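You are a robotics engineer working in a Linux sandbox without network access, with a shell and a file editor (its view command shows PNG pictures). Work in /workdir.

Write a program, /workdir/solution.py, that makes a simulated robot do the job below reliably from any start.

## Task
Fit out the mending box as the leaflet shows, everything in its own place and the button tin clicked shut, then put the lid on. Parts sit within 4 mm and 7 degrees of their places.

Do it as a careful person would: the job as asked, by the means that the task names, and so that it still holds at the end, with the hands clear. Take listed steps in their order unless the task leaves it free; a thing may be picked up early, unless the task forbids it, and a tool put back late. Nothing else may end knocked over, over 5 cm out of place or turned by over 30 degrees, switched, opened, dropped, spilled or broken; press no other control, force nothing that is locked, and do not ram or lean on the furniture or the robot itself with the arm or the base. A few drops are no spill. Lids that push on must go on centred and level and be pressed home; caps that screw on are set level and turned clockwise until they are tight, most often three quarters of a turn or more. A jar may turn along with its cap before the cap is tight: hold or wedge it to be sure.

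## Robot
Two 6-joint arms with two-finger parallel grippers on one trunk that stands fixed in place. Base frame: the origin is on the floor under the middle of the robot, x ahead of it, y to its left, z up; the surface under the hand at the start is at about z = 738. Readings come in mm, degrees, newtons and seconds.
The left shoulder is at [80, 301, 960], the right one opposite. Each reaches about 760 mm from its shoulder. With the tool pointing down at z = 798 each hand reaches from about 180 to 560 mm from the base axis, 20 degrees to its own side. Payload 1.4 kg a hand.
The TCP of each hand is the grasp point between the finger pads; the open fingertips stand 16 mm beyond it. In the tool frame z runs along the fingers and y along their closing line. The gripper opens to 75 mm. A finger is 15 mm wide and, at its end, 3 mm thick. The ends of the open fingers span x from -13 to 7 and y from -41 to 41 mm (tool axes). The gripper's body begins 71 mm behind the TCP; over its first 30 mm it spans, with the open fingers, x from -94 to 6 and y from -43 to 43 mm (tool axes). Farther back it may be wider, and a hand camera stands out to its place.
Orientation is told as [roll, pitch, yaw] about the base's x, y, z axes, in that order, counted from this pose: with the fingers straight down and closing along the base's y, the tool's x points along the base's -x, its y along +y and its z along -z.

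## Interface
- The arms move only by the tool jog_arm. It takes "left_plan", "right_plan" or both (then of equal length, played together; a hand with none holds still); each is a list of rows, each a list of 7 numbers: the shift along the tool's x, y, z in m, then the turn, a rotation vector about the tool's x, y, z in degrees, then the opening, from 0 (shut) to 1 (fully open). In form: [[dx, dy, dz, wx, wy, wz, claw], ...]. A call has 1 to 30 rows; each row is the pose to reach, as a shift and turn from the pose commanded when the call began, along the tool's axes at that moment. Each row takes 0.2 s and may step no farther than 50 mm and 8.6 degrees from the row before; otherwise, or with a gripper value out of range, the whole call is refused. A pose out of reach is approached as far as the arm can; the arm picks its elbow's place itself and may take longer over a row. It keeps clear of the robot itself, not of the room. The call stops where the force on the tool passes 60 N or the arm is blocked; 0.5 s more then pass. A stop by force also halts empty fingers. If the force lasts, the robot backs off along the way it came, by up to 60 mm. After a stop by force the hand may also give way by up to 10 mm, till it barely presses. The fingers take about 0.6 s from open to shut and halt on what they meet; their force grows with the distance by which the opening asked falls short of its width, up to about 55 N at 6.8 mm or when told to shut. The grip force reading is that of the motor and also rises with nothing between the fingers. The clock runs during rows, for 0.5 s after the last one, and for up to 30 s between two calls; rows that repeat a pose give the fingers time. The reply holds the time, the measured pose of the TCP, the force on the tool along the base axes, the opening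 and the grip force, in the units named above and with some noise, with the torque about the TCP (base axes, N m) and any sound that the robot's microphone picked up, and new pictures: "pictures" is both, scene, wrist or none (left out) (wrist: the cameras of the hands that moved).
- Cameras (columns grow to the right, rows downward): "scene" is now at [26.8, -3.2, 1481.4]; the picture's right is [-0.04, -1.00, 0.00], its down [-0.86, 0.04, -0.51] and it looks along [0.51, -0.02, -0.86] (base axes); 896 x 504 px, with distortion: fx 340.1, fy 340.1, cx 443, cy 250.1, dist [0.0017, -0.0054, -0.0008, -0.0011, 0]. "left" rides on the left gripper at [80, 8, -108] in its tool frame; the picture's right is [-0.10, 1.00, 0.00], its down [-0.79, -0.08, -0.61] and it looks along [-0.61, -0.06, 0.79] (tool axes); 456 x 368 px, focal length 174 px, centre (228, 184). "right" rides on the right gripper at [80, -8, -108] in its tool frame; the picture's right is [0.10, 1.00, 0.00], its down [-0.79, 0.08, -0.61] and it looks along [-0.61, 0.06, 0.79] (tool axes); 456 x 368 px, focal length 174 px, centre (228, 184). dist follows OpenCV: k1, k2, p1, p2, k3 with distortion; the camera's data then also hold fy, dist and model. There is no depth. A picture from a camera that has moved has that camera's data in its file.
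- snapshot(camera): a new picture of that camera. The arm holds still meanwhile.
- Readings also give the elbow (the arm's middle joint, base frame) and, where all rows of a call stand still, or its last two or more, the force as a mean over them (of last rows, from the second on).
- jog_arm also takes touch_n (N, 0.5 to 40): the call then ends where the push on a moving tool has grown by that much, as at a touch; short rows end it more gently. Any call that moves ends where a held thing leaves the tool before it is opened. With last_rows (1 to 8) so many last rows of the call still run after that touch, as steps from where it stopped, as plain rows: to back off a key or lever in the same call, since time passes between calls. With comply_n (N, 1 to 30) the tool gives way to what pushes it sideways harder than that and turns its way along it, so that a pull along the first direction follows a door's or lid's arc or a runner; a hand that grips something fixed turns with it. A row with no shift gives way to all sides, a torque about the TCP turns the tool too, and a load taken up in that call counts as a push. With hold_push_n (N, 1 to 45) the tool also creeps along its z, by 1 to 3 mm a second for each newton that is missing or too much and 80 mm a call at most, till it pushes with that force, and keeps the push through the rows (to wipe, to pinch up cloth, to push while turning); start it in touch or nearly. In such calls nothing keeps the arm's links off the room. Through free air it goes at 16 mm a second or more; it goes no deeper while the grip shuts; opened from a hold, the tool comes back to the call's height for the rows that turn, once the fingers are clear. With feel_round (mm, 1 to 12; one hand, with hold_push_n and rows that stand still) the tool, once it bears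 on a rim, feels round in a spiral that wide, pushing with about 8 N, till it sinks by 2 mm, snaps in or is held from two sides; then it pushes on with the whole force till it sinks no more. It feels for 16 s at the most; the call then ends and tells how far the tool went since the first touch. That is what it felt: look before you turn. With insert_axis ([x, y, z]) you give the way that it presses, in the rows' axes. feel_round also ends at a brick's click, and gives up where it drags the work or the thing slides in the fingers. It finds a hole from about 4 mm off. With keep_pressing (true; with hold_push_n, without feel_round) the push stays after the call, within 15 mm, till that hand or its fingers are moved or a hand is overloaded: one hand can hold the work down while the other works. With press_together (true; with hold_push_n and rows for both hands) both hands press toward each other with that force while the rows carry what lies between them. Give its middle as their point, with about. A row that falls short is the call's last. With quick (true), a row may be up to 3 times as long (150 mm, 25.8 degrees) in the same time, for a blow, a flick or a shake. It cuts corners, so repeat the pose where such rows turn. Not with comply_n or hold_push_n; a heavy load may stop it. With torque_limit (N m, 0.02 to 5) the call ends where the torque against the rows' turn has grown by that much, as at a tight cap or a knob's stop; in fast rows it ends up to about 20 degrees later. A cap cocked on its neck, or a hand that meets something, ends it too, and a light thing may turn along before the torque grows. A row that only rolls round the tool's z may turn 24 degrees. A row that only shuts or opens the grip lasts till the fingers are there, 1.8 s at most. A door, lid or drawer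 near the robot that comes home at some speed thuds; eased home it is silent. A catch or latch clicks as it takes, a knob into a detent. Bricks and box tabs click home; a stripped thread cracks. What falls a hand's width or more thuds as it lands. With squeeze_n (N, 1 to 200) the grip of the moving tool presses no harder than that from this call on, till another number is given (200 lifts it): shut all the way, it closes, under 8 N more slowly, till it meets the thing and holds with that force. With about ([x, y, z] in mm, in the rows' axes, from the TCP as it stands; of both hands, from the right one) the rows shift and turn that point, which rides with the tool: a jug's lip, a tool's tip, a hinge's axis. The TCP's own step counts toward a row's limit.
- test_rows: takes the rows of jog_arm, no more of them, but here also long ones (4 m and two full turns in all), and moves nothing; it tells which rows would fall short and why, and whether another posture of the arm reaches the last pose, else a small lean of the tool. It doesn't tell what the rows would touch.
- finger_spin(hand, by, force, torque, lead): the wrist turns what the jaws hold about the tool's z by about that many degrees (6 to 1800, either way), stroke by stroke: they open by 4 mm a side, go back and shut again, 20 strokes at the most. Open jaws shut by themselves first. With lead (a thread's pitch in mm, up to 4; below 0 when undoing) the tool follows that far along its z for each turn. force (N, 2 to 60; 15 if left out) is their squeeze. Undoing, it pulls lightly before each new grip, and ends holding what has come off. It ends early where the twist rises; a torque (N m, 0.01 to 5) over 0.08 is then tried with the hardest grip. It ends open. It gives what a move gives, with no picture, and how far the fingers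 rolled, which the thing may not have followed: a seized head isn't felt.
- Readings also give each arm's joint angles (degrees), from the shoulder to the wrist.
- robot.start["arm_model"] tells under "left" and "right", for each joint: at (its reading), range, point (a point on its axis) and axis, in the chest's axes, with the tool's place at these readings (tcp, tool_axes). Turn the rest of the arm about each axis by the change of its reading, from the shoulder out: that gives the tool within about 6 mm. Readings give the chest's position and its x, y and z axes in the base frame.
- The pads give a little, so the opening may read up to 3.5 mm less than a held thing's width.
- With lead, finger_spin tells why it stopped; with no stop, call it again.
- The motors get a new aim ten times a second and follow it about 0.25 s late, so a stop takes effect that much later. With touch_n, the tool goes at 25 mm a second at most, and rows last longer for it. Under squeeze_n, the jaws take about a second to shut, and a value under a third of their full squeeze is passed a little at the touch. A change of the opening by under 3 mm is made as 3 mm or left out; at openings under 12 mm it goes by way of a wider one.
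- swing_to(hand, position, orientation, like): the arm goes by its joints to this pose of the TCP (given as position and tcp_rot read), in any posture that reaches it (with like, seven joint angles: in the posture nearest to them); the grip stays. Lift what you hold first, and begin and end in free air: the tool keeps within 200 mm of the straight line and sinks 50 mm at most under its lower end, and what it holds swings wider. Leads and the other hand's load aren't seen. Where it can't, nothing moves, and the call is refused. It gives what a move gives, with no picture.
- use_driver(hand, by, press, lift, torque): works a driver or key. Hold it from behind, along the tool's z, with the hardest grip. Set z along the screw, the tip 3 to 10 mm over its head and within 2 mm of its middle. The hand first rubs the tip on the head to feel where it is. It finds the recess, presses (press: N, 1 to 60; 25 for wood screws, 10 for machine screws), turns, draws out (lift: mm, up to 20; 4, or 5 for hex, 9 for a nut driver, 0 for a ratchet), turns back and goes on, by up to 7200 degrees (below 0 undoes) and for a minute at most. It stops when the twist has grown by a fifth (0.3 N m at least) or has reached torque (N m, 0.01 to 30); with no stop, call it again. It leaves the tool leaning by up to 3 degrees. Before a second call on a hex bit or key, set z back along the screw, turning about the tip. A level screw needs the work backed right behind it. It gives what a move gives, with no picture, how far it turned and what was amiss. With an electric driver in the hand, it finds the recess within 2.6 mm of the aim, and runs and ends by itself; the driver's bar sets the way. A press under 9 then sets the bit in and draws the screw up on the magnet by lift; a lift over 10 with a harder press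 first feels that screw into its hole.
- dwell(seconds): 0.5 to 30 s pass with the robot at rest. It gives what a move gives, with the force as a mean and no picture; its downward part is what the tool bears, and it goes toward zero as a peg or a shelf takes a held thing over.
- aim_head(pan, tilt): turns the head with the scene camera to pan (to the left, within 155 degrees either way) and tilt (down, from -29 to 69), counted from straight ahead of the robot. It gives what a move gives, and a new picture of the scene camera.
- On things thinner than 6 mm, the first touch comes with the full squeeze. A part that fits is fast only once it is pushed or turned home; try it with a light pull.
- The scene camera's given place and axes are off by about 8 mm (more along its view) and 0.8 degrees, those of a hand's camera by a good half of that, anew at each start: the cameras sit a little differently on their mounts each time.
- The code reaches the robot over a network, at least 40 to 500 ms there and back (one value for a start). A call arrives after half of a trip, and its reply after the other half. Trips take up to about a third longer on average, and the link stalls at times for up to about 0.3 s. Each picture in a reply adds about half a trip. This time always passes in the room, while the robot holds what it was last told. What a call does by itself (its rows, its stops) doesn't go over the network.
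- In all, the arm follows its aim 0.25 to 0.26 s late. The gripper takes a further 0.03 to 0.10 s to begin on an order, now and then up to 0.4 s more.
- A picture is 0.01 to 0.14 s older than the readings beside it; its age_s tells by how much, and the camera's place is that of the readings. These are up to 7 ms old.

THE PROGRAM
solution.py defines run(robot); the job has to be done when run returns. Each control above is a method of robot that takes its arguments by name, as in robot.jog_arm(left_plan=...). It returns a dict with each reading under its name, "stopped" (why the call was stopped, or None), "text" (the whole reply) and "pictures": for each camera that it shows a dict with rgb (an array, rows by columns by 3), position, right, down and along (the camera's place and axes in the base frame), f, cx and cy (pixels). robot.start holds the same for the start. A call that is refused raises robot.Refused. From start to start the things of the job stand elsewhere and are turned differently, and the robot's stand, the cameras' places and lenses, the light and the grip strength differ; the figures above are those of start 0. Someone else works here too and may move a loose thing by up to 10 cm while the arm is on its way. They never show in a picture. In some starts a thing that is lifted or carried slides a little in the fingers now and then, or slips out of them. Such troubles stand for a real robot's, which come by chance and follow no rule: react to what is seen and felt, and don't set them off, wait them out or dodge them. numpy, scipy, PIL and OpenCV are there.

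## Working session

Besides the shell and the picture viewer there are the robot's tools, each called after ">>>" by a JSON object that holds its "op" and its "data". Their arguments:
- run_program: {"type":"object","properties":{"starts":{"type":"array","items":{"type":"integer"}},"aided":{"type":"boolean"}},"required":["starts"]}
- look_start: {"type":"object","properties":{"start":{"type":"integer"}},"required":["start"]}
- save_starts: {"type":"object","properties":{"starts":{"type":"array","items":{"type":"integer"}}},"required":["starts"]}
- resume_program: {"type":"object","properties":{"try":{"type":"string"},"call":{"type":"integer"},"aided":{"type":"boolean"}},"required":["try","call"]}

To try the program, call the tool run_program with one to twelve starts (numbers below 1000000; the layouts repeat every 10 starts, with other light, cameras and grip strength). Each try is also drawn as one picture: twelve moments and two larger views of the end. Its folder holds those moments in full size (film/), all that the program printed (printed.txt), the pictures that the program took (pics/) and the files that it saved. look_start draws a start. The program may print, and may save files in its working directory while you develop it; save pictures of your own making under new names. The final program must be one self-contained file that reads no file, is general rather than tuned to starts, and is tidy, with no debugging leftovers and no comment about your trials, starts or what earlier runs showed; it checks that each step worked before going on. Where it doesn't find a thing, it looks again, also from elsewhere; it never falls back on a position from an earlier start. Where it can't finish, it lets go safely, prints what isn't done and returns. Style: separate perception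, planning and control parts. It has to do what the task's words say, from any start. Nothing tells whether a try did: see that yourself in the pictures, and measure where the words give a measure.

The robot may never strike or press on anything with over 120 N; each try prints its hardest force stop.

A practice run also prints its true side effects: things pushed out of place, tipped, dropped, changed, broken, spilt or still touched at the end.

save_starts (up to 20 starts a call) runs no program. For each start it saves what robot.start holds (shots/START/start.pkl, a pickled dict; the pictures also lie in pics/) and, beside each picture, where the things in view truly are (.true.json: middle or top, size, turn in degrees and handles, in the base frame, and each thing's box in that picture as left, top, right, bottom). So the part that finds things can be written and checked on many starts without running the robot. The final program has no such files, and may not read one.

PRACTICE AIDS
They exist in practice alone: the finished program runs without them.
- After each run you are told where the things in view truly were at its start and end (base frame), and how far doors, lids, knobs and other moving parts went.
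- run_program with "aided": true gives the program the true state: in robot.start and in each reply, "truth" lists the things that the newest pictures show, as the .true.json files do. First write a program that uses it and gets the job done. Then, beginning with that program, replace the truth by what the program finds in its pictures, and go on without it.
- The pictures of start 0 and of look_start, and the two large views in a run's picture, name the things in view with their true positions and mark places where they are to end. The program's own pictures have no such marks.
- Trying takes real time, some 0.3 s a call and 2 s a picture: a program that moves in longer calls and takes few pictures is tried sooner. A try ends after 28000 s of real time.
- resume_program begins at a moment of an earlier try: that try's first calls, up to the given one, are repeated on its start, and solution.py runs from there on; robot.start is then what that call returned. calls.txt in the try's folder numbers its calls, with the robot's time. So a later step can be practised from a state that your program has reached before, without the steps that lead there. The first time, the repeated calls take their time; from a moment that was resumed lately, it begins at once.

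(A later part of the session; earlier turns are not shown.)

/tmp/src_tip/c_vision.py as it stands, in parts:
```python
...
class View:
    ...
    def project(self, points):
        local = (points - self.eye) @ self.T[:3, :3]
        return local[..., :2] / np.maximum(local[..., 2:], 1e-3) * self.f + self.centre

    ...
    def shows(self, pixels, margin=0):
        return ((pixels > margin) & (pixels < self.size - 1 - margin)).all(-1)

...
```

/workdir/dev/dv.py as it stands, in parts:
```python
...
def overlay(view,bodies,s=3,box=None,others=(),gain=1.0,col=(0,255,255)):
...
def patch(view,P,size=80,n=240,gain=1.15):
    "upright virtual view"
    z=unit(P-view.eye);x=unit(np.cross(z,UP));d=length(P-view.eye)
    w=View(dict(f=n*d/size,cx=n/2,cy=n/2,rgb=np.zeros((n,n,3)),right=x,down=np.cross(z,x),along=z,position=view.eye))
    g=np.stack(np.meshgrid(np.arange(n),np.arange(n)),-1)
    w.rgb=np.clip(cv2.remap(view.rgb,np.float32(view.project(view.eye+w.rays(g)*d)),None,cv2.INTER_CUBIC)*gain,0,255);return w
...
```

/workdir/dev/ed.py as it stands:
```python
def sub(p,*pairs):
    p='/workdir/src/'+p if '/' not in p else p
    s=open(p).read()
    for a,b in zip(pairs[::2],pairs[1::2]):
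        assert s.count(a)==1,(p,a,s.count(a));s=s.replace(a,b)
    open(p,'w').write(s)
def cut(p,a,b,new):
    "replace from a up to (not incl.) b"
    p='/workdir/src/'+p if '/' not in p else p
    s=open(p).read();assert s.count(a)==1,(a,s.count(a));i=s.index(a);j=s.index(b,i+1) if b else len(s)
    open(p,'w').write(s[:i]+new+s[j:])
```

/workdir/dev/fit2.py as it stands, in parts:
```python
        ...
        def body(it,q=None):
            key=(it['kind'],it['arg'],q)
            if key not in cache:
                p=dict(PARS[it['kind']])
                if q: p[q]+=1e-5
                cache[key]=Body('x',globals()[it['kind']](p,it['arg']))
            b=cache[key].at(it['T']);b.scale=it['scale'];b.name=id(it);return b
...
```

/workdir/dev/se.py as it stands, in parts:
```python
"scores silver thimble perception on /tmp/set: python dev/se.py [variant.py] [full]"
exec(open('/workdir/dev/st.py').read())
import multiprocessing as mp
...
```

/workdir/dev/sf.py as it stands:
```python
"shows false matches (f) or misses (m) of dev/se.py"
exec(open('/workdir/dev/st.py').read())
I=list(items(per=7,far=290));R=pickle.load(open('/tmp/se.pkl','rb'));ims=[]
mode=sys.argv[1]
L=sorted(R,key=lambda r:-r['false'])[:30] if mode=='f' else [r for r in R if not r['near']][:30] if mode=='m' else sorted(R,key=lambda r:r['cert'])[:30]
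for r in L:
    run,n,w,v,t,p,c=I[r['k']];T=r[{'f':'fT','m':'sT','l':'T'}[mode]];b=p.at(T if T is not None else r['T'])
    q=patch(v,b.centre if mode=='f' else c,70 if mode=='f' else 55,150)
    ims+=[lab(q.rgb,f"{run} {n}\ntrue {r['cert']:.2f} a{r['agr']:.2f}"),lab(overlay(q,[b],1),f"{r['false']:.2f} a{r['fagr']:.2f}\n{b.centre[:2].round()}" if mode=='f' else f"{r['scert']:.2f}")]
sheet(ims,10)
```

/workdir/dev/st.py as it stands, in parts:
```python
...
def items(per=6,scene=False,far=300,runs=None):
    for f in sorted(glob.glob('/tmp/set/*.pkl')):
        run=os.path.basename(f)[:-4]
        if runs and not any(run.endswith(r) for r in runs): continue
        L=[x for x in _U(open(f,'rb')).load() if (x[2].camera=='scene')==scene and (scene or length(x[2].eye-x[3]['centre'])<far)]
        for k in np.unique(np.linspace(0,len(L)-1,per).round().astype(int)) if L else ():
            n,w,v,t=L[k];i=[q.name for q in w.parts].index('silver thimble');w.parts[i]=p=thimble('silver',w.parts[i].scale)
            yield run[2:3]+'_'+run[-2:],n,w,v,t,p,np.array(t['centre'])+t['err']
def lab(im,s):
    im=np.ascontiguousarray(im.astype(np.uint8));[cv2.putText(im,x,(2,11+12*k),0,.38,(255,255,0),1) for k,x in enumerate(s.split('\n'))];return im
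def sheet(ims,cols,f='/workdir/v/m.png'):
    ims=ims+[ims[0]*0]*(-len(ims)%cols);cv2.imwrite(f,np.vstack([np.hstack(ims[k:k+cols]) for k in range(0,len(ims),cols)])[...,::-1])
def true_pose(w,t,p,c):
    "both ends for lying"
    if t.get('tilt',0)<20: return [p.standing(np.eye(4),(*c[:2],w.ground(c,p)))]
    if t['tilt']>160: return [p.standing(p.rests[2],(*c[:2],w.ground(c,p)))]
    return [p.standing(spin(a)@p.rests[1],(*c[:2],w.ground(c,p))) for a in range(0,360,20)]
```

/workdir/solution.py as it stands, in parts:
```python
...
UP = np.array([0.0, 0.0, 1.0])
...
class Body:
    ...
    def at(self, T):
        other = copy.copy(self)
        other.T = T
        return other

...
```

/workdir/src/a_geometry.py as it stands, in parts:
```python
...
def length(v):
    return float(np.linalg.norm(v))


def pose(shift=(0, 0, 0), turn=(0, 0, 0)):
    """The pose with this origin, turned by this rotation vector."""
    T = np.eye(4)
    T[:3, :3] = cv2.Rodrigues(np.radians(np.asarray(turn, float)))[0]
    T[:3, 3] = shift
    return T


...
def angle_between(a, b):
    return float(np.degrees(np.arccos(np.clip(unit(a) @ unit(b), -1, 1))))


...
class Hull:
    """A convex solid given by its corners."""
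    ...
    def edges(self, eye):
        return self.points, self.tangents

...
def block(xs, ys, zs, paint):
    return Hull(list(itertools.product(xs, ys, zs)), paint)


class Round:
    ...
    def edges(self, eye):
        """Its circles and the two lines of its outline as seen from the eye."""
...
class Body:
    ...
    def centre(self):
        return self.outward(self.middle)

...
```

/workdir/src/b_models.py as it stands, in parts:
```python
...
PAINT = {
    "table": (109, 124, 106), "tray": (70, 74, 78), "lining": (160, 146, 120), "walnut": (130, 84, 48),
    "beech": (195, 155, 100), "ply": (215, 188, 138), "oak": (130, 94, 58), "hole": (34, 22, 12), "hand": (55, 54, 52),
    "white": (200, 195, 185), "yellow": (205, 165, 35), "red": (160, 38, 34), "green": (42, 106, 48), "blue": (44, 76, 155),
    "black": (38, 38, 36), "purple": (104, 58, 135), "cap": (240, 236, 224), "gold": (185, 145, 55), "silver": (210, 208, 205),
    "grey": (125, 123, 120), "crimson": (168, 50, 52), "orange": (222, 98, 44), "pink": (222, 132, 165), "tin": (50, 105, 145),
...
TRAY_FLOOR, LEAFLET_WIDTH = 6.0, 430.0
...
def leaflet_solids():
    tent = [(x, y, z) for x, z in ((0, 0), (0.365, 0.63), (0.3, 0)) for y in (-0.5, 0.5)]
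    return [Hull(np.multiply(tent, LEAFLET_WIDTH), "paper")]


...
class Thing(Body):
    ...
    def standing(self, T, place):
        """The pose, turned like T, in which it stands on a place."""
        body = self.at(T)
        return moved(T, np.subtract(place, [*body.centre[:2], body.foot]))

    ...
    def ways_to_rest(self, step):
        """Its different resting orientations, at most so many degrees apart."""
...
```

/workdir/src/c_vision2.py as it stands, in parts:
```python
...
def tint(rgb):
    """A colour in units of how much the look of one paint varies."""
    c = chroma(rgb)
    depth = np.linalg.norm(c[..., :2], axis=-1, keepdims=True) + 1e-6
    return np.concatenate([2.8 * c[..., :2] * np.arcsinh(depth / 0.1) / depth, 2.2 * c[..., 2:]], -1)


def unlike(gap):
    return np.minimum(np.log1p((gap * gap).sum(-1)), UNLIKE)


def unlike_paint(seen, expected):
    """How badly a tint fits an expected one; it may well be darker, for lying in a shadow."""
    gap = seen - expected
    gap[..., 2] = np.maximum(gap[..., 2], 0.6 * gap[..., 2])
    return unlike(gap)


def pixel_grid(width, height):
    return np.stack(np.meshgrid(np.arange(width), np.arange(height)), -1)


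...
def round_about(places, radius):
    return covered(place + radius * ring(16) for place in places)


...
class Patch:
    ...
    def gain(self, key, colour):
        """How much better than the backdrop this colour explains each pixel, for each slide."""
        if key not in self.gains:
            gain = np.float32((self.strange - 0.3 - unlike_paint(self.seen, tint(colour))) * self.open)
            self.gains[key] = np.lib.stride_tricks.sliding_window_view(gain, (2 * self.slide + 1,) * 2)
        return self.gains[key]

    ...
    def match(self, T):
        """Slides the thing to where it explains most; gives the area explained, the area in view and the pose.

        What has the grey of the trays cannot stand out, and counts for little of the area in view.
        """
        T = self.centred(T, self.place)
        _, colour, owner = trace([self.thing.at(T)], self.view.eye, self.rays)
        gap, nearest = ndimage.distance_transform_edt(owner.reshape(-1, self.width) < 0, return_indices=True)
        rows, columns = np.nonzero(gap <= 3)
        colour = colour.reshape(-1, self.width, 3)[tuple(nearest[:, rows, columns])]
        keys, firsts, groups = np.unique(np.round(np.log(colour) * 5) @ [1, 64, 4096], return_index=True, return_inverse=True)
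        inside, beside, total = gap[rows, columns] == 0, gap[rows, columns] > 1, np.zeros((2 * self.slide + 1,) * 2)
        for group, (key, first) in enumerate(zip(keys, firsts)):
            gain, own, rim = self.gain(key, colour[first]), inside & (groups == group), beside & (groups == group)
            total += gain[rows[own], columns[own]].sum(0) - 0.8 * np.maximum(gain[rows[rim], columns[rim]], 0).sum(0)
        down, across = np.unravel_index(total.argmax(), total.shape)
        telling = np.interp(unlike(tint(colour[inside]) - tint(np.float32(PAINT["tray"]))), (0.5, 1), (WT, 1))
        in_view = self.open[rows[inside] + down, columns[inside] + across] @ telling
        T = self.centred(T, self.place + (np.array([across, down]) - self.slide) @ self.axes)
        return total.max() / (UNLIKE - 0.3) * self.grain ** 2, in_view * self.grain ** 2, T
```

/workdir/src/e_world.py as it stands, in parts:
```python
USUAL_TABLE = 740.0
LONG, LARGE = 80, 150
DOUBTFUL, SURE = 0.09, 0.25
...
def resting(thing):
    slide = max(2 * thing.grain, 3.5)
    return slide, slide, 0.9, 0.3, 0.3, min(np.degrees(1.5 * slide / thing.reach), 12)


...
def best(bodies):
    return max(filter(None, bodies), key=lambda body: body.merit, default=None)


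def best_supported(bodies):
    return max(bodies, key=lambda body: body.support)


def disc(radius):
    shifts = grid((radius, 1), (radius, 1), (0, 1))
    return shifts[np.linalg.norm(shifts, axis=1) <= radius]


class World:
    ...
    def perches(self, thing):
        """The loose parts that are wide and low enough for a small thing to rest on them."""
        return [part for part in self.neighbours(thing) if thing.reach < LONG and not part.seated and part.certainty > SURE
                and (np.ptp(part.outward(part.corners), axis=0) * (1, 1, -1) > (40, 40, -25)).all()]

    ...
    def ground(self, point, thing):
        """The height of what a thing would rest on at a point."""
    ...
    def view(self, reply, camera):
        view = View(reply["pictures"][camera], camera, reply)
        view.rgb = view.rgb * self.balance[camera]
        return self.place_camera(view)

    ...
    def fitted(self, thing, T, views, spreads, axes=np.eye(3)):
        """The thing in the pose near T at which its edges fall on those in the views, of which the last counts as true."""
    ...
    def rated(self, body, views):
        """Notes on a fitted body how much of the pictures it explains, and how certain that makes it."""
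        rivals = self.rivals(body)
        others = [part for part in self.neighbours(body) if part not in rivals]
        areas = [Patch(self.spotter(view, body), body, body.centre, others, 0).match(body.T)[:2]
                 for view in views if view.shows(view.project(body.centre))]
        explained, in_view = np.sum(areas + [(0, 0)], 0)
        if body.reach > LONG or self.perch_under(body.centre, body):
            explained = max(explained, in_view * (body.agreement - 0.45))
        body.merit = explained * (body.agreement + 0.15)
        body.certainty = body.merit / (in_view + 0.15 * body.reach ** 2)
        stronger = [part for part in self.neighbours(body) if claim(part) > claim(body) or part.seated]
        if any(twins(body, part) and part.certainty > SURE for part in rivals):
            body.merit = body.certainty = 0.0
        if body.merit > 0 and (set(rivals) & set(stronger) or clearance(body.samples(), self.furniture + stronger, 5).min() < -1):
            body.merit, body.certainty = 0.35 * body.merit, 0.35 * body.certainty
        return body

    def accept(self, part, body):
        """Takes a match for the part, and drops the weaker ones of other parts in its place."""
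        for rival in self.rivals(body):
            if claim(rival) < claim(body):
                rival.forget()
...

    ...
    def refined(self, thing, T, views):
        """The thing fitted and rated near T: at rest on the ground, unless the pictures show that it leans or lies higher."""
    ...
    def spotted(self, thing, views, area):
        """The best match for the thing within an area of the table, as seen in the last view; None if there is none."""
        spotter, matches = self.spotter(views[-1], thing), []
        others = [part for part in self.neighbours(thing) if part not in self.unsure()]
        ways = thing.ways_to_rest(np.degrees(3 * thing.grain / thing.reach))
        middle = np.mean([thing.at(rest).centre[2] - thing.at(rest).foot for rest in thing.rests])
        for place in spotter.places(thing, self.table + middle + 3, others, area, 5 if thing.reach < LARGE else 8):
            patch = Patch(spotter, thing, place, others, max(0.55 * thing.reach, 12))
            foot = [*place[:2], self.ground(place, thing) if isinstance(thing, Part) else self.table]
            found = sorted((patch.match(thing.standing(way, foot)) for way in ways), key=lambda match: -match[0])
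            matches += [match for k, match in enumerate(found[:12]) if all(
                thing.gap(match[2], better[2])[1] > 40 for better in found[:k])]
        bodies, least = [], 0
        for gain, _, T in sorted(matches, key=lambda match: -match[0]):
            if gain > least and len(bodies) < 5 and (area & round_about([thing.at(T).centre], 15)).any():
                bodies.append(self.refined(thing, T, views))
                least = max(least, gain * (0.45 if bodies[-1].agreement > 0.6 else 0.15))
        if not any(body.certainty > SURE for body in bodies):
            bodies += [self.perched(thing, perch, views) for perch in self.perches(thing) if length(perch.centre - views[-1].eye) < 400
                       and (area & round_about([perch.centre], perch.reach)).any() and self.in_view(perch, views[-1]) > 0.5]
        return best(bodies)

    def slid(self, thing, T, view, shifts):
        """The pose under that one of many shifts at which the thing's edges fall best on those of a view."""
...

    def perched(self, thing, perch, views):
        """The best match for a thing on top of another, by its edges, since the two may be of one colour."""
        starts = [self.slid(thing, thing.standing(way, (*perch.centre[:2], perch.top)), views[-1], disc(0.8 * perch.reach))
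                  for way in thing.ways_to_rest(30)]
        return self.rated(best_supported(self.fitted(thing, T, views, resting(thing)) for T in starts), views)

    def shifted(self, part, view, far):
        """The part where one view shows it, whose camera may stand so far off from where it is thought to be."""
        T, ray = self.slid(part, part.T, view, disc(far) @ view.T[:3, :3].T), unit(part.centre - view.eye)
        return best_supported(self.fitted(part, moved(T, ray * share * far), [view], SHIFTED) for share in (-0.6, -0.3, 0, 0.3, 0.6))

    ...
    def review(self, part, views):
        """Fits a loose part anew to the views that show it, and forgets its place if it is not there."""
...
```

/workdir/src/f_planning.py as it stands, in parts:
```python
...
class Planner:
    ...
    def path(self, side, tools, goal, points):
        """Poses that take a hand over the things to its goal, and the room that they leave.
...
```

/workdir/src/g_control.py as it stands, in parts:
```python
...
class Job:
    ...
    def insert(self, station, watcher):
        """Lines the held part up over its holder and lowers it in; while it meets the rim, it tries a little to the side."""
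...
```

View /workdir/v/m.png

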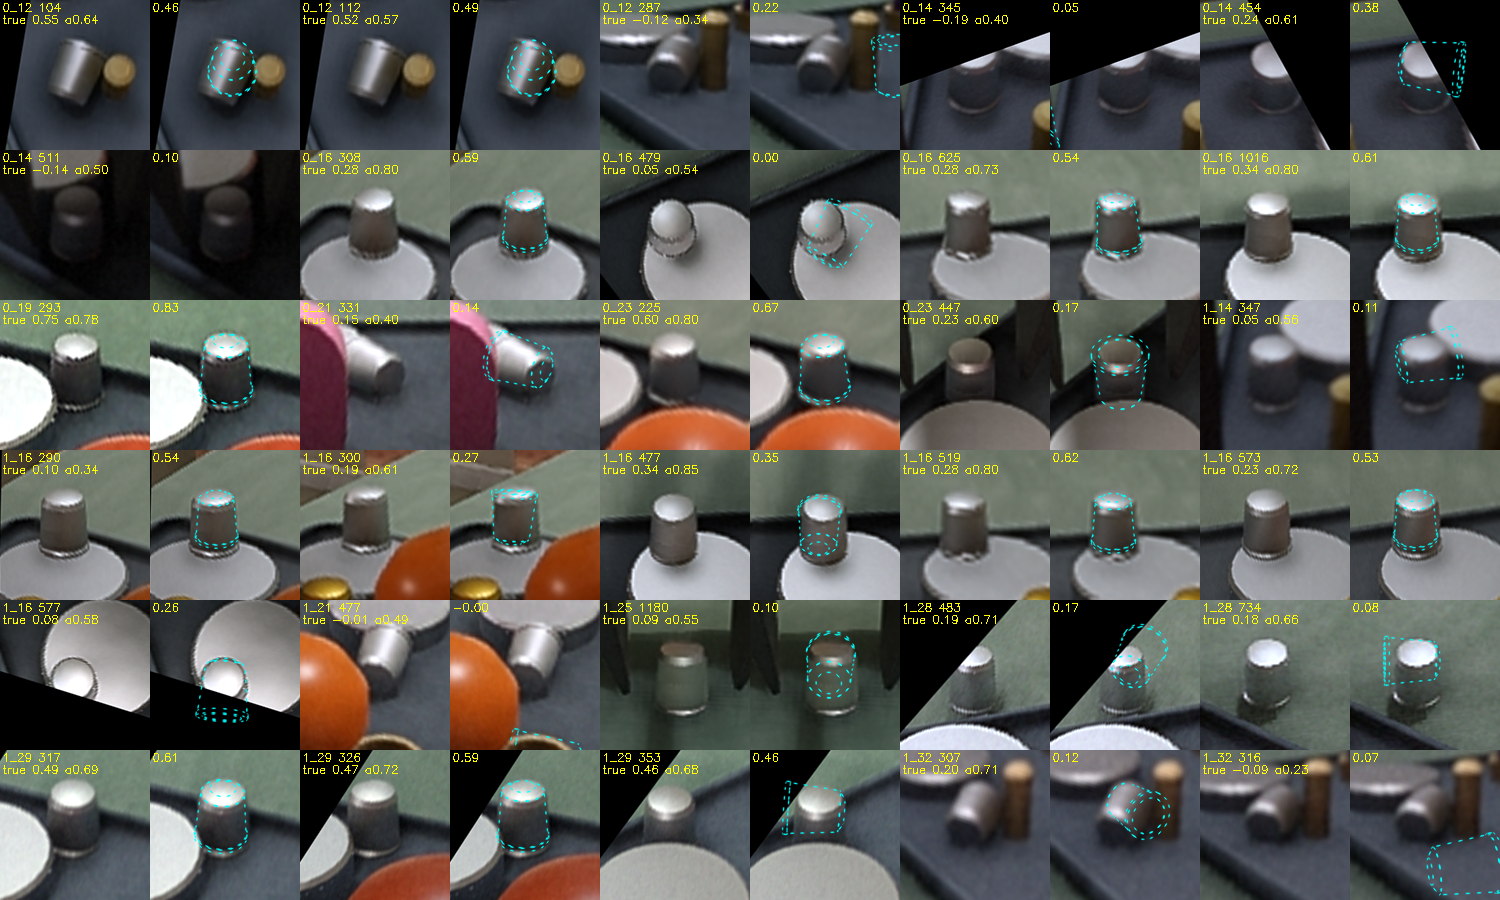

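```bash
cd /workdir && cat > /tmp/e3.py <<'EOF'
import sys;sys.path.insert(0,'/workdir/dev')
from ed import *
sub('c_vision2.py','''        """Slides the thing to where it explains most; gives the area explained, the area in view and the pose.

        What has the grey of the trays cannot stand out, and counts for little of the area in view.
        """
''','''        """Slides the thing to where it explains most; gives the area explained, the telling area in view and the pose."""
''','''        telling = np.interp(unlike(tint(colour[inside]) - tint(np.float32(PAINT["tray"]))), (0.5, 1), (WT, 1))
        in_view = self.open[rows[inside] + down, columns[inside] + across] @ telling
''','''        in_view = self.open[rows[inside] + down, columns[inside] + across] @ telling(colour[inside])
''','''def pixel_grid(''','''def telling(colour):
    """How much a colour counts; the grey of the trays cannot stand out, and counts for little."""
    return np.interp(unlike(tint(colour) - tint(np.float32(PAINT["tray"]))), (0.5, 1), (WT, 1))


def pixel_grid(''','''            gain = np.float32((self.strange - 0.3 - unlike_paint(self.seen, tint(colour))) * self.open)
''','''            gain = (self.strange - 0.3 - unlike_paint(self.seen, tint(colour))) * self.open
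            gain = np.float32(np.maximum(gain, gain * telling(colour)))
''')
EOF
python /tmp/e3.py; python dev/se.py full; python dev/sf.py f
```

```text
lie table          n 20 agr [0.50 0.60 0.64] cert [0.15 0.40 0.45] flipwins  1 near 20 err 2.4 whole 18
lie table close    n  6 agr [0.61 0.69 0.70] cert [0.55 0.56 0.58] flipwins  0 near  6 err 1.7 whole 6
lie tray           n 27 agr [0.34 0.50 0.63] cert [-0.06  0.23  0.46] flipwins  0 near 22 err 3.1 whole 20
lie tray close     n  3 agr [0.21 0.36 0.50] cert [-0.08  0.12  0.31] flipwins  1 near  1 err 4.8 whole 1
stand perch        n 13 agr [0.36 0.61 0.65] cert [0.05 0.12 0.25] flipwins  1 near  3 err 4.7 whole 1
stand perch close  n  1 agr [0.47 0.47 0.47] cert [0.01 0.01 0.01] flipwins  1 near  1 err 1.9 whole 0
stand table        n 11 agr [0.52 0.62 0.66] cert [0.20 0.29 0.32] flipwins  0 near 10 err 3.1 whole 5
stand table close  n  1 agr [0.55 0.55 0.55] cert [0.15 0.15 0.15] flipwins  0 near  0 err 2.7 whole 1
stand tray         n 39 agr [0.37 0.59 0.68] cert [0.02 0.36 0.48] flipwins  0 near 30 err 2.6 whole 29
stand tray close   n  7 agr [0.50 0.57 0.62] cert [-0.10  0.16  0.45] flipwins  1 near  5 err 3.4 whole 6
false [0.62 0.60 0.58 0.56 0.54 0.54 0.50 0.43 0.41 0.37 0.35 0.35 0.34 0.34 0.32 0.31 0.29 0.29 0.28 0.28 0.27 0.26 0.26 0.24 0.24 0.23 0.23 0.22 0.22 0.19]
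```

View /workdir/v/m.png

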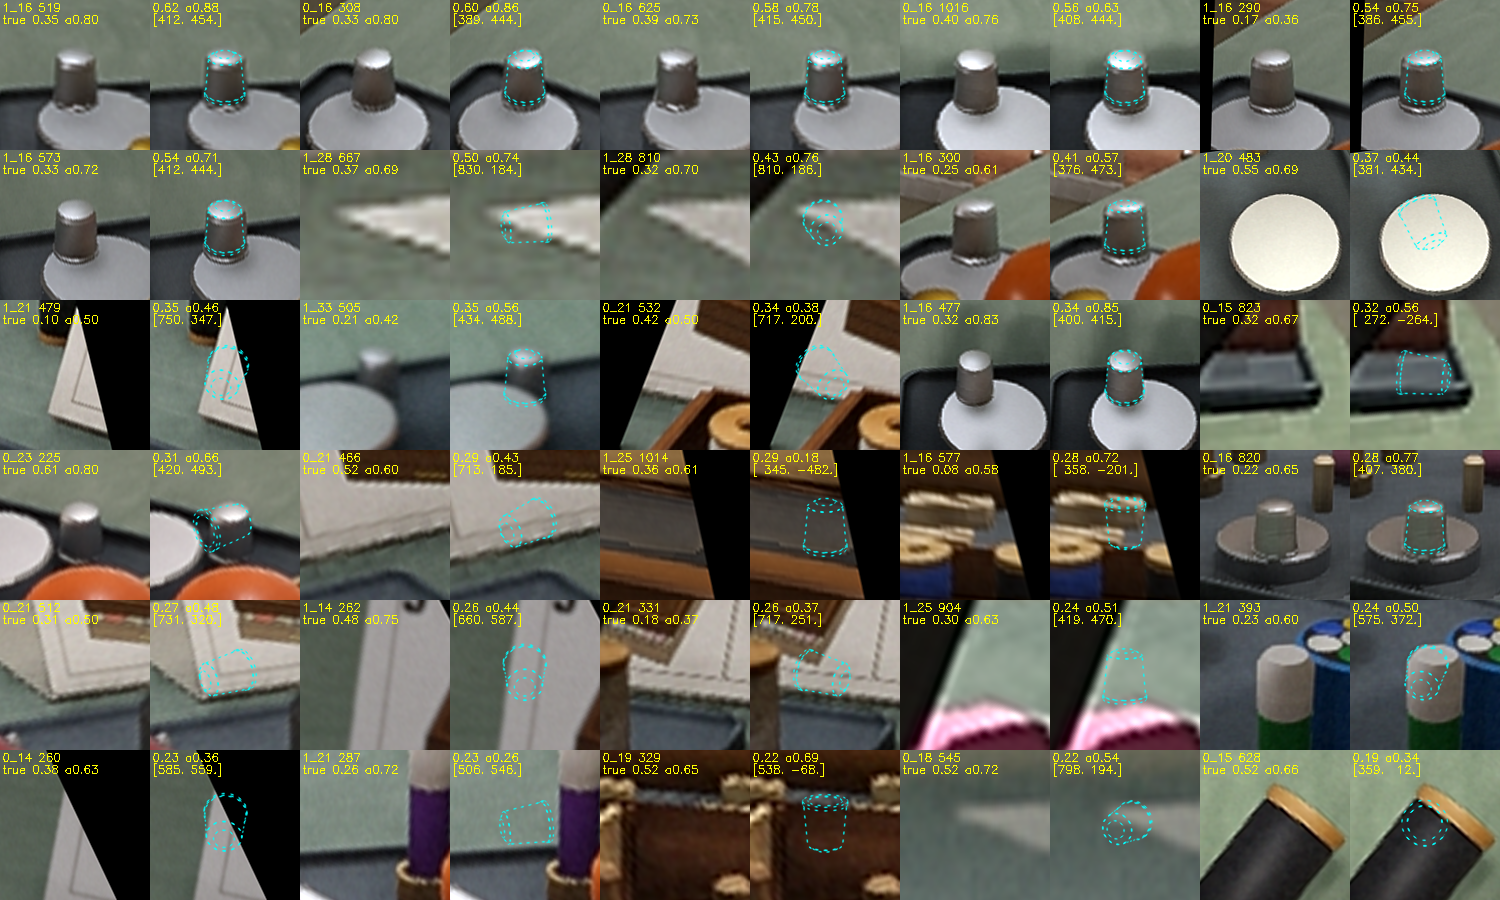

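```bash
cd /workdir && cat > /tmp/e4.py <<'EOF'
import sys;sys.path.insert(0,'/workdir/dev')
from ed import *
sub('b_models.py','''    return [Hull(np.multiply(tent, LEAFLET_WIDTH), "paper")]''','''    foot = np.multiply([(0.25, 0.48), (-0.5, 0.5), (0, 0.002)], LEAFLET_WIDTH)
    return [Hull(np.multiply(tent, LEAFLET_WIDTH), "paper"), block(*foot, "paper")]''')
sub('e_world.py','LONG, LARGE = 80, 150','TINY, LONG, LARGE = 20, 80, 150',
'''        body.merit = explained * (body.agreement + 0.15)
''','''        body.merit = explained * (max(2 * body.agreement - 0.45, 0.01) if body.reach < TINY else body.agreement + 0.15)
''',
'''        if not any(body.certainty > SURE for body in bodies):
            bodies += [self.perched(thing, perch, views) for perch in self.perches(thing) if length(perch.centre - views[-1].eye) < 400
                       and (area & round_about([perch.centre], perch.reach)).any() and self.in_view(perch, views[-1]) > 0.5]
        return best(bodies)
''','''        if not any(body.certainty > SURE for body in bodies):
            bodies += self.perched(thing, views, area)
        return best(bodies)
''')
cut('e_world.py','    def perched(','    def shifted(','''    def any_way_up(self, thing, place, radius, views):
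        """The thing in each way that it can rest near a place, fitted by its edges."""
        starts = [self.slid(thing, thing.standing(way, place), views[-1], disc(radius)) for way in thing.ways_to_rest(30)]
        return [self.fitted(thing, T, views, resting(thing)) for T in starts]

    def perched(self, thing, views, area):
        """The best match for a thing on top of each other one in an area, by its edges, since the two may be of one colour."""
        return [self.rated(best_supported(self.any_way_up(thing, (*perch.centre[:2], perch.top), 0.8 * perch.reach, views)), views)
                for perch in self.perches(thing) if length(perch.centre - views[-1].eye) < 400
                and (area & round_about([perch.centre], perch.reach)).any() and self.in_view(perch, views[-1]) > 0.5]

    def scrutinise(self, part, views):
        """Tries every way up for a tiny part, which one view may show misleadingly, and takes what fits all views best."""
        area, bodies = round_about([part.centre], 50), [self.refined(part, part.T, views)]
        for k in range(len(views)):
            bodies.append(self.spotted(part, views[k:] + views[:k], area))
        place = best(bodies + self.perched(part, views, area)).centre
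        bodies += [self.rated(body, views) for body in self.any_way_up(part, (*place[:2], self.ground(place, part)), 7, views)]
        self.accept(part, self.refined(part, best(bodies).T, views))

''')
EOF
python /tmp/e4.py; cat > dev/sg.py <<'EOF'
"multi-view silver thimble test"
exec(open('/workdir/dev/st.py').read())
import multiprocessing as mp
for a in sys.argv[1:]:
    if '=' in a: exec(a)
np.set_printoptions(precision=1,floatmode='fixed')
I=[x for x in items(per=999,far=300) if length(x[3].eye-x[6])>160];G=[]
for run,L in itertools.groupby(I,lambda x:(x[0],tuple(np.round(np.array(x[4]['centre'])/4)),x[4].get('tilt',0)//20)):
    L=list(L)
    for _,M in itertools.groupby(L,lambda x:id(x[2])):
        M=[x for x in M if x[3].shows(x[3].project(x[6]),20) and x[2].in_view(x[5].at(true_pose(x[2],x[4],x[5],x[6])[0]),x[3])>.6];S=[]
        for x in M:
            if all(angle_between(x[3].eye-x[6],y[3].eye-y[6])>20 for y in S): S.append(x)
        if len(S)>=2: G.append(S[:3])
def one(k):
    S=G[k];run,n,w,v,t,p,c=S[-1];p=[q for q in w.parts if q.name==p.name][0];V=[x[3] for x in S];st=t.get('tilt',0)
    b=w.spotted(p,V[:1],round_about([c],35));p.T,p.certainty=(b.T,b.certainty) if b else (true_pose(w,t,p,c)[0],.1);s=''
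    def say(): return 'None' if p.T is None else f"{length(p.centre-c):4.1f} t{angle_between(p.T[:3,2],UP):3.0f} c{p.certainty:.2f}"+(' ' if length(p.centre-c)<7.5 and abs(angle_between(p.T[:3,2],UP)-st)<15 else '*')
    for m in range(len(V)):
        if p.T is not None: w.review(p,V[:m+1])
        s+=say()+' | '
    t0=time.time()
    if p.T is not None: w.scrutinise(p,V)
    im=[lab(overlay(patch(u,c,55,110),[p]*(p.T is not None),1),f'{run} {n}') for u in (V+V)[:3]]
    return f'{run} {n:4d} tilt {st:3.0f} {s:66s} => {say()} {time.time()-t0:.0f}s',im
with mp.Pool(2) as P: R=P.map(one,range(len(G)),1)
for r in R: print(r[0])
sheet(sum((r[1] for r in R),[]),15)
EOF
time python dev/sg.py
```

```text
0_10  408 tilt  94  3.2 t 94 c0.36  |  2.7 t 94 c0.49  |  1.5 t 94 c0.41  |           =>  1.5 t 94 c0.42  2s
0_10  502 tilt  94  0.9 t 94 c0.52  |  3.5 t 94 c0.51  |  1.6 t 94 c0.46  |           =>  1.6 t 94 c0.47  2s
0_12  467 tilt  94 10.1 t 94 c0.33* |  8.1 t 94 c0.26* |                              =>  3.1 t 94 c0.36  2s
0_12  497 tilt  94  3.5 t 94 c0.38  |  1.1 t 94 c0.42  |  2.0 t 94 c0.53  |           =>  2.0 t 94 c0.52  2s
0_14  500 tilt   0  0.9 t  0 c0.22  |  1.5 t  0 c0.35  |                              =>  1.5 t  0 c0.35  2s
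0_15  643 tilt   0  3.0 t  0 c0.57  |  3.2 t  0 c0.50  |                              =>  3.2 t  0 c0.50  1s
0_15  837 tilt   0  1.7 t  0 c0.34  |  1.2 t  0 c0.51  |  1.7 t  0 c0.62  |           =>  1.7 t  0 c0.62  2s
0_16  563 tilt   0  3.1 t  0 c0.25  |  2.7 t  0 c0.34  |                              =>  4.0 t  0 c0.07  3s
0_16  631 tilt   0 41.5 t  0 c0.72* | None | None |                                   => None 0s
0_16  743 tilt   0 22.7 t  0 c0.56* |  3.6 t  0 c0.18  |  6.3 t  0 c0.23  |           =>  2.2 t  0 c0.03  6s
0_16  794 tilt   0 29.5 t  4 c0.57* | None | None |                                   => None 0s
0_16 1012 tilt   0 34.5 t  0 c0.82* |  1.7 t  0 c0.15  |                              =>  1.7 t  0 c0.15  3s
0_17  564 tilt  94  5.2 t 94 c1.02  |  2.6 t 94 c0.76  |                              =>  2.3 t 94 c0.71  2s
0_18  562 tilt  93  4.7 t 94 c0.28  |  4.4 t 94 c0.36  |  3.2 t 94 c0.40  |           =>  3.3 t 94 c0.35  3s
0_19  438 tilt   0  0.7 t  0 c0.65  |  1.2 t  0 c0.71  |                              =>  1.2 t  0 c0.70  2s
0_21  409 tilt  93  1.2 t 94 c0.36  |  2.1 t 94 c0.56  |                              =>  2.3 t 94 c0.61  2s
0_21  501 tilt  93  5.5 t 94 c0.67  |  2.7 t 94 c0.51  |                              =>  2.8 t 94 c0.51  2s
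0_21  532 tilt  93  1.5 t 94 c0.20  |  0.6 t 94 c0.30  |                              =>  0.6 t 94 c0.30  1s
0_23  401 tilt   0  1.7 t  0 c0.46  |  2.1 t  0 c0.57  |                              =>  2.1 t  0 c0.56  2s
0_23  437 tilt   0  3.5 t  0 c0.80  |  2.5 t  0 c0.49  |                              =>  2.5 t  0 c0.48  2s
1_14  516 tilt   0  1.0 t  0 c0.30  |  2.5 t  0 c0.40  |  2.4 t  0 c0.36  |           =>  2.4 t  0 c0.36  3s
1_14  552 tilt   0  3.4 t  0 c0.58  |  3.2 t  0 c0.44  |                              =>  3.2 t  0 c0.43  2s
1_16  531 tilt   0 44.0 t  0 c0.79* |  1.9 t  0 c0.24  |                              =>  1.8 t  0 c0.27  4s
1_17  561 tilt  94  1.6 t 94 c0.61  |  6.0 t 77 c0.66* |                              =>  6.7 t 74 c0.77* 2s
1_17  601 tilt  94  2.3 t 94 c0.47  |  1.4 t 94 c0.80  |                              =>  1.2 t 94 c0.83  1s
1_17  709 tilt  94  2.0 t 94 c0.64  |  4.2 t 94 c0.53  |  2.4 t 94 c0.55  |           =>  2.4 t 94 c0.55  2s
1_17  743 tilt  93  5.9 t 94 c0.36  |  2.6 t 94 c0.45  |  2.4 t 94 c0.30  |           =>  2.4 t 94 c0.31  2s
1_20  398 tilt  93  1.9 t 94 c0.54  |  3.4 t 94 c0.40  |  3.5 t 94 c0.45  |           =>  3.5 t 94 c0.43  3s
1_20  474 tilt  93  2.0 t 94 c0.39  |  1.9 t 94 c0.43  |  2.2 t 94 c0.43  |           =>  2.2 t 94 c0.45  3s
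1_21  397 tilt  93  3.4 t 94 c0.24  |  2.7 t 94 c0.59  |                              =>  2.9 t 94 c0.61  2s
1_21  433 tilt  93 None | None |                                                      => None 0s
1_21  490 tilt  93 None | None | None |                                               => None 0s
1_25  735 tilt   0  1.9 t  0 c0.77  |  1.8 t  0 c0.88  |                              =>  1.8 t  0 c0.88  2s
1_25  868 tilt   0  2.1 t  0 c0.34  |  1.9 t  0 c0.42  |                              =>  1.9 t  0 c0.41  1s
1_25  909 tilt   0  3.3 t  0 c0.30  |  2.4 t  0 c0.36  |  2.6 t  0 c0.41  |           =>  2.6 t  0 c0.41  3s
1_25  963 tilt   0  3.1 t  0 c0.55  |  3.0 t  0 c0.48  |  2.6 t  0 c0.41  |           =>  2.6 t  0 c0.41  3s
1_25 1016 tilt   0  1.3 t  0 c0.32  |  2.2 t  0 c0.41  |  2.1 t  0 c0.42  |           =>  2.1 t  0 c0.43  3s
1_25 1079 tilt   0  0.7 t  0 c0.44  |  2.8 t  0 c0.43  |  2.3 t  0 c0.41  |           =>  2.3 t  0 c0.41  3s
1_25 1132 tilt   0  2.6 t  0 c0.27  |  2.1 t  0 c0.40  |  2.2 t  0 c0.39  |           =>  2.2 t  0 c0.40  3s
1_28  441 tilt   0  5.3 t  0 c0.35  |  5.3 t  0 c0.46  |                              =>  5.4 t  0 c0.45  1s
1_28  566 tilt   0  0.6 t  0 c0.20  |  4.4 t  0 c0.29  |  3.8 t  0 c0.37  |           =>  3.8 t  0 c0.37  3s
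1_28  626 tilt   0  4.8 t  0 c0.23  |  1.6 t  0 c0.27  |  1.6 t  0 c0.30  |           =>  1.6 t  0 c0.30  3s
1_28  695 tilt   0  3.8 t  0 c0.44  |  3.0 t  0 c0.36  |  3.0 t  0 c0.34  |           =>  3.0 t  0 c0.35  3s
1_28  728 tilt   0  2.1 t  0 c0.49  |  3.0 t  0 c0.35  |  3.7 t  0 c0.42  |           =>  4.2 t  0 c0.26  3s
1_28  779 tilt   0  1.5 t  0 c0.39  |  3.3 t  0 c0.41  |  1.7 t  0 c0.41  |           =>  1.7 t  0 c0.42  3s
1_29  457 tilt   0  4.3 t  0 c0.80  |  2.0 t  0 c0.79  |                              =>  2.0 t  0 c0.79  2s
1_32  590 tilt  94  5.9 t 94 c0.59  |  2.4 t 94 c0.57  |                              =>  2.5 t 94 c0.54  2s
1_33  522 tilt   0 19.7 t  0 c0.39* |  2.5 t  0 c0.24  |  2.0 t  0 c0.32  |           =>  2.0 t  0 c0.32  5s
1_33  624 tilt   0  3.2 t  0 c0.22  |  4.4 t  0 c0.28  |  2.9 t  0 c0.33  |           =>  2.9 t  0 c0.31  5s
1_33  649 tilt   0  2.9 t  0 c0.26  |  4.9 t  0 c0.25  |  3.6 t  0 c0.29  |           =>  3.6 t  0 c0.29  5s
1_33  826 tilt   0  4.8 t  0 c0.26  |  5.2 t  0 c0.28  |  2.3 t  0 c0.40  |           =>  2.3 t  0 c0.40  5s
1_33  846 tilt   0  3.0 t  0 c0.26  |  5.1 t  2 c0.56  |  5.1 t  2 c0.45  |           =>  5.2 t  2 c0.45  4s
real	1m39.099s
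user	3m10.356s
sys	0m1.800s
```

```bash
cd /workdir && cat > /tmp/t5.py <<'EOF'
import json,glob,numpy as np
for L in range(10):
  for s in range(L,40,10):
    T={}
    for f in glob.glob(f'/workdir/shots/{s}/pics/*.true.json'):
        d=json.load(open(f));d=d if isinstance(d,list) else d.get('things',d)
        for t in d: T[t['name']]=t
    if 'silver thimble' not in T: print(s,'-');continue
    a,g,l=T['silver thimble'],T.get('gold thimble'),T.get('tin lid')
    print(s,a['centre'],a.get('tilt',0),'lid d',l and np.round(np.linalg.norm(np.subtract(a['centre'],l['centre'])[:2])),l and l.get('tilt',0),'| gold',g and (g['centre'],g.get('tilt',0)))
EOF
python /tmp/t5.py
```

```text
0 [402.0, 558.0, 746.0] 94 lid d None None | gold ([358.0, 293.0, 752.0], 94)
10 [390.0, 505.0, 746.0] 94 lid d None None | gold ([357.0, 294.0, 752.0], 93)
20 [406.0, 498.0, 746.0] 93 lid d None None | gold ([357.0, 294.0, 752.0], 93)
30 [415.0, 541.0, 746.0] 94 lid d None None | gold ([357.0, 294.0, 752.0], 93)
1 [448.0, 436.0, 749.0] 94 lid d None None | gold ([372.0, 260.0, 752.0], 0)
11 [448.0, 436.0, 749.0] 93 lid d None None | gold ([372.0, 260.0, 752.0], 0)
21 [453.0, 439.0, 749.0] 93 lid d None None | gold ([372.0, 260.0, 752.0], 0)
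31 [453.0, 442.0, 749.0] 94 lid d None None | gold ([372.0, 260.0, 752.0], 0)
2 [401.0, 384.0, 753.0] 94 lid d None None | gold ([319.0, 294.0, 748.0], 92)
12 [400.0, 384.0, 753.0] 94 lid d None None | gold ([322.0, 273.0, 748.0], 93)
22 -
32 [398.0, 382.0, 753.0] 94 lid d None None | gold ([322.0, 285.0, 748.0], 93)
3 [428.0, 469.0, 760.0] 0 lid d None None | gold ([382.0, 233.0, 758.0], 93)
13 [428.0, 469.0, 760.0] 0 lid d None None | gold ([384.0, 236.0, 758.0], 94)
23 [428.0, 469.0, 760.0] 0 lid d None None | gold ([382.0, 233.0, 758.0], 93)
33 [428.0, 469.0, 760.0] 0 lid d None None | gold ([383.0, 238.0, 758.0], 93)
4 [150.0, 527.0, 767.0] 0 lid d None None | gold ([189.0, 343.0, 764.0], 94)
14 [150.0, 527.0, 767.0] 0 lid d None None | gold ([187.0, 346.0, 764.0], 94)
24 [150.0, 527.0, 767.0] 0 lid d None None | gold ([189.0, 343.0, 764.0], 94)
34 [150.0, 527.0, 767.0] 0 lid d None None | gold ([188.0, 346.0, 764.0], 94)
5 [392.0, 90.0, 761.0] 0 lid d None None | gold ([384.0, 296.0, 758.0], 94)
15 [392.0, 90.0, 761.0] 0 lid d None None | gold ([386.0, 264.0, 758.0], 94)
25 [392.0, 90.0, 761.0] 0 lid d None None | gold ([386.0, 264.0, 758.0], 94)
35 [392.0, 90.0, 761.0] 0 lid d None None | gold ([387.0, 263.0, 758.0], 93)
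6 [395.0, 414.0, 776.0] 0 lid d None None | gold ([403.0, 361.0, 764.0], 0)
16 [395.0, 414.0, 776.0] 0 lid d None None | gold ([403.0, 361.0, 764.0], 0)
26 [395.0, 414.0, 776.0] 0 lid d None None | gold ([403.0, 361.0, 764.0], 0)
36 [395.0, 414.0, 776.0] 0 lid d None None | gold ([403.0, 361.0, 764.0], 0)
7 [491.0, 446.0, 758.0] 93 lid d None None | gold ([357.0, 217.0, 755.0], 180)
17 [492.0, 447.0, 758.0] 94 lid d None None | gold ([351.0, 191.0, 752.0], 94)
27 [492.0, 447.0, 758.0] 94 lid d None None | gold ([348.0, 200.0, 753.0], 94)
37 [488.0, 447.0, 758.0] 93 lid d None None | gold ([346.0, 192.0, 753.0], 93)
8 [412.0, 519.0, 757.0] 180 lid d None None | gold ([435.0, 273.0, 762.0], 0)
18 [410.0, 519.0, 754.0] 93 lid d None None | gold ([435.0, 273.0, 762.0], 0)
28 [414.0, 522.0, 757.0] 0 lid d None None | gold ([435.0, 273.0, 762.0], 0)
38 [381.0, 526.0, 754.0] 94 lid d None None | gold ([435.0, 273.0, 762.0], 0)
9 [399.0, 561.0, 757.0] 0 lid d None None | gold ([335.0, 303.0, 755.0], 94)
19 [399.0, 562.0, 757.0] 0 lid d None None | gold ([335.0, 309.0, 755.0], 94)
29 [399.0, 561.0, 757.0] 0 lid d None None | gold ([340.0, 332.0, 755.0], 94)
39 [399.0, 561.0, 757.0] 0 lid d None None | gold ([339.0, 303.0, 755.0], 94)
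```

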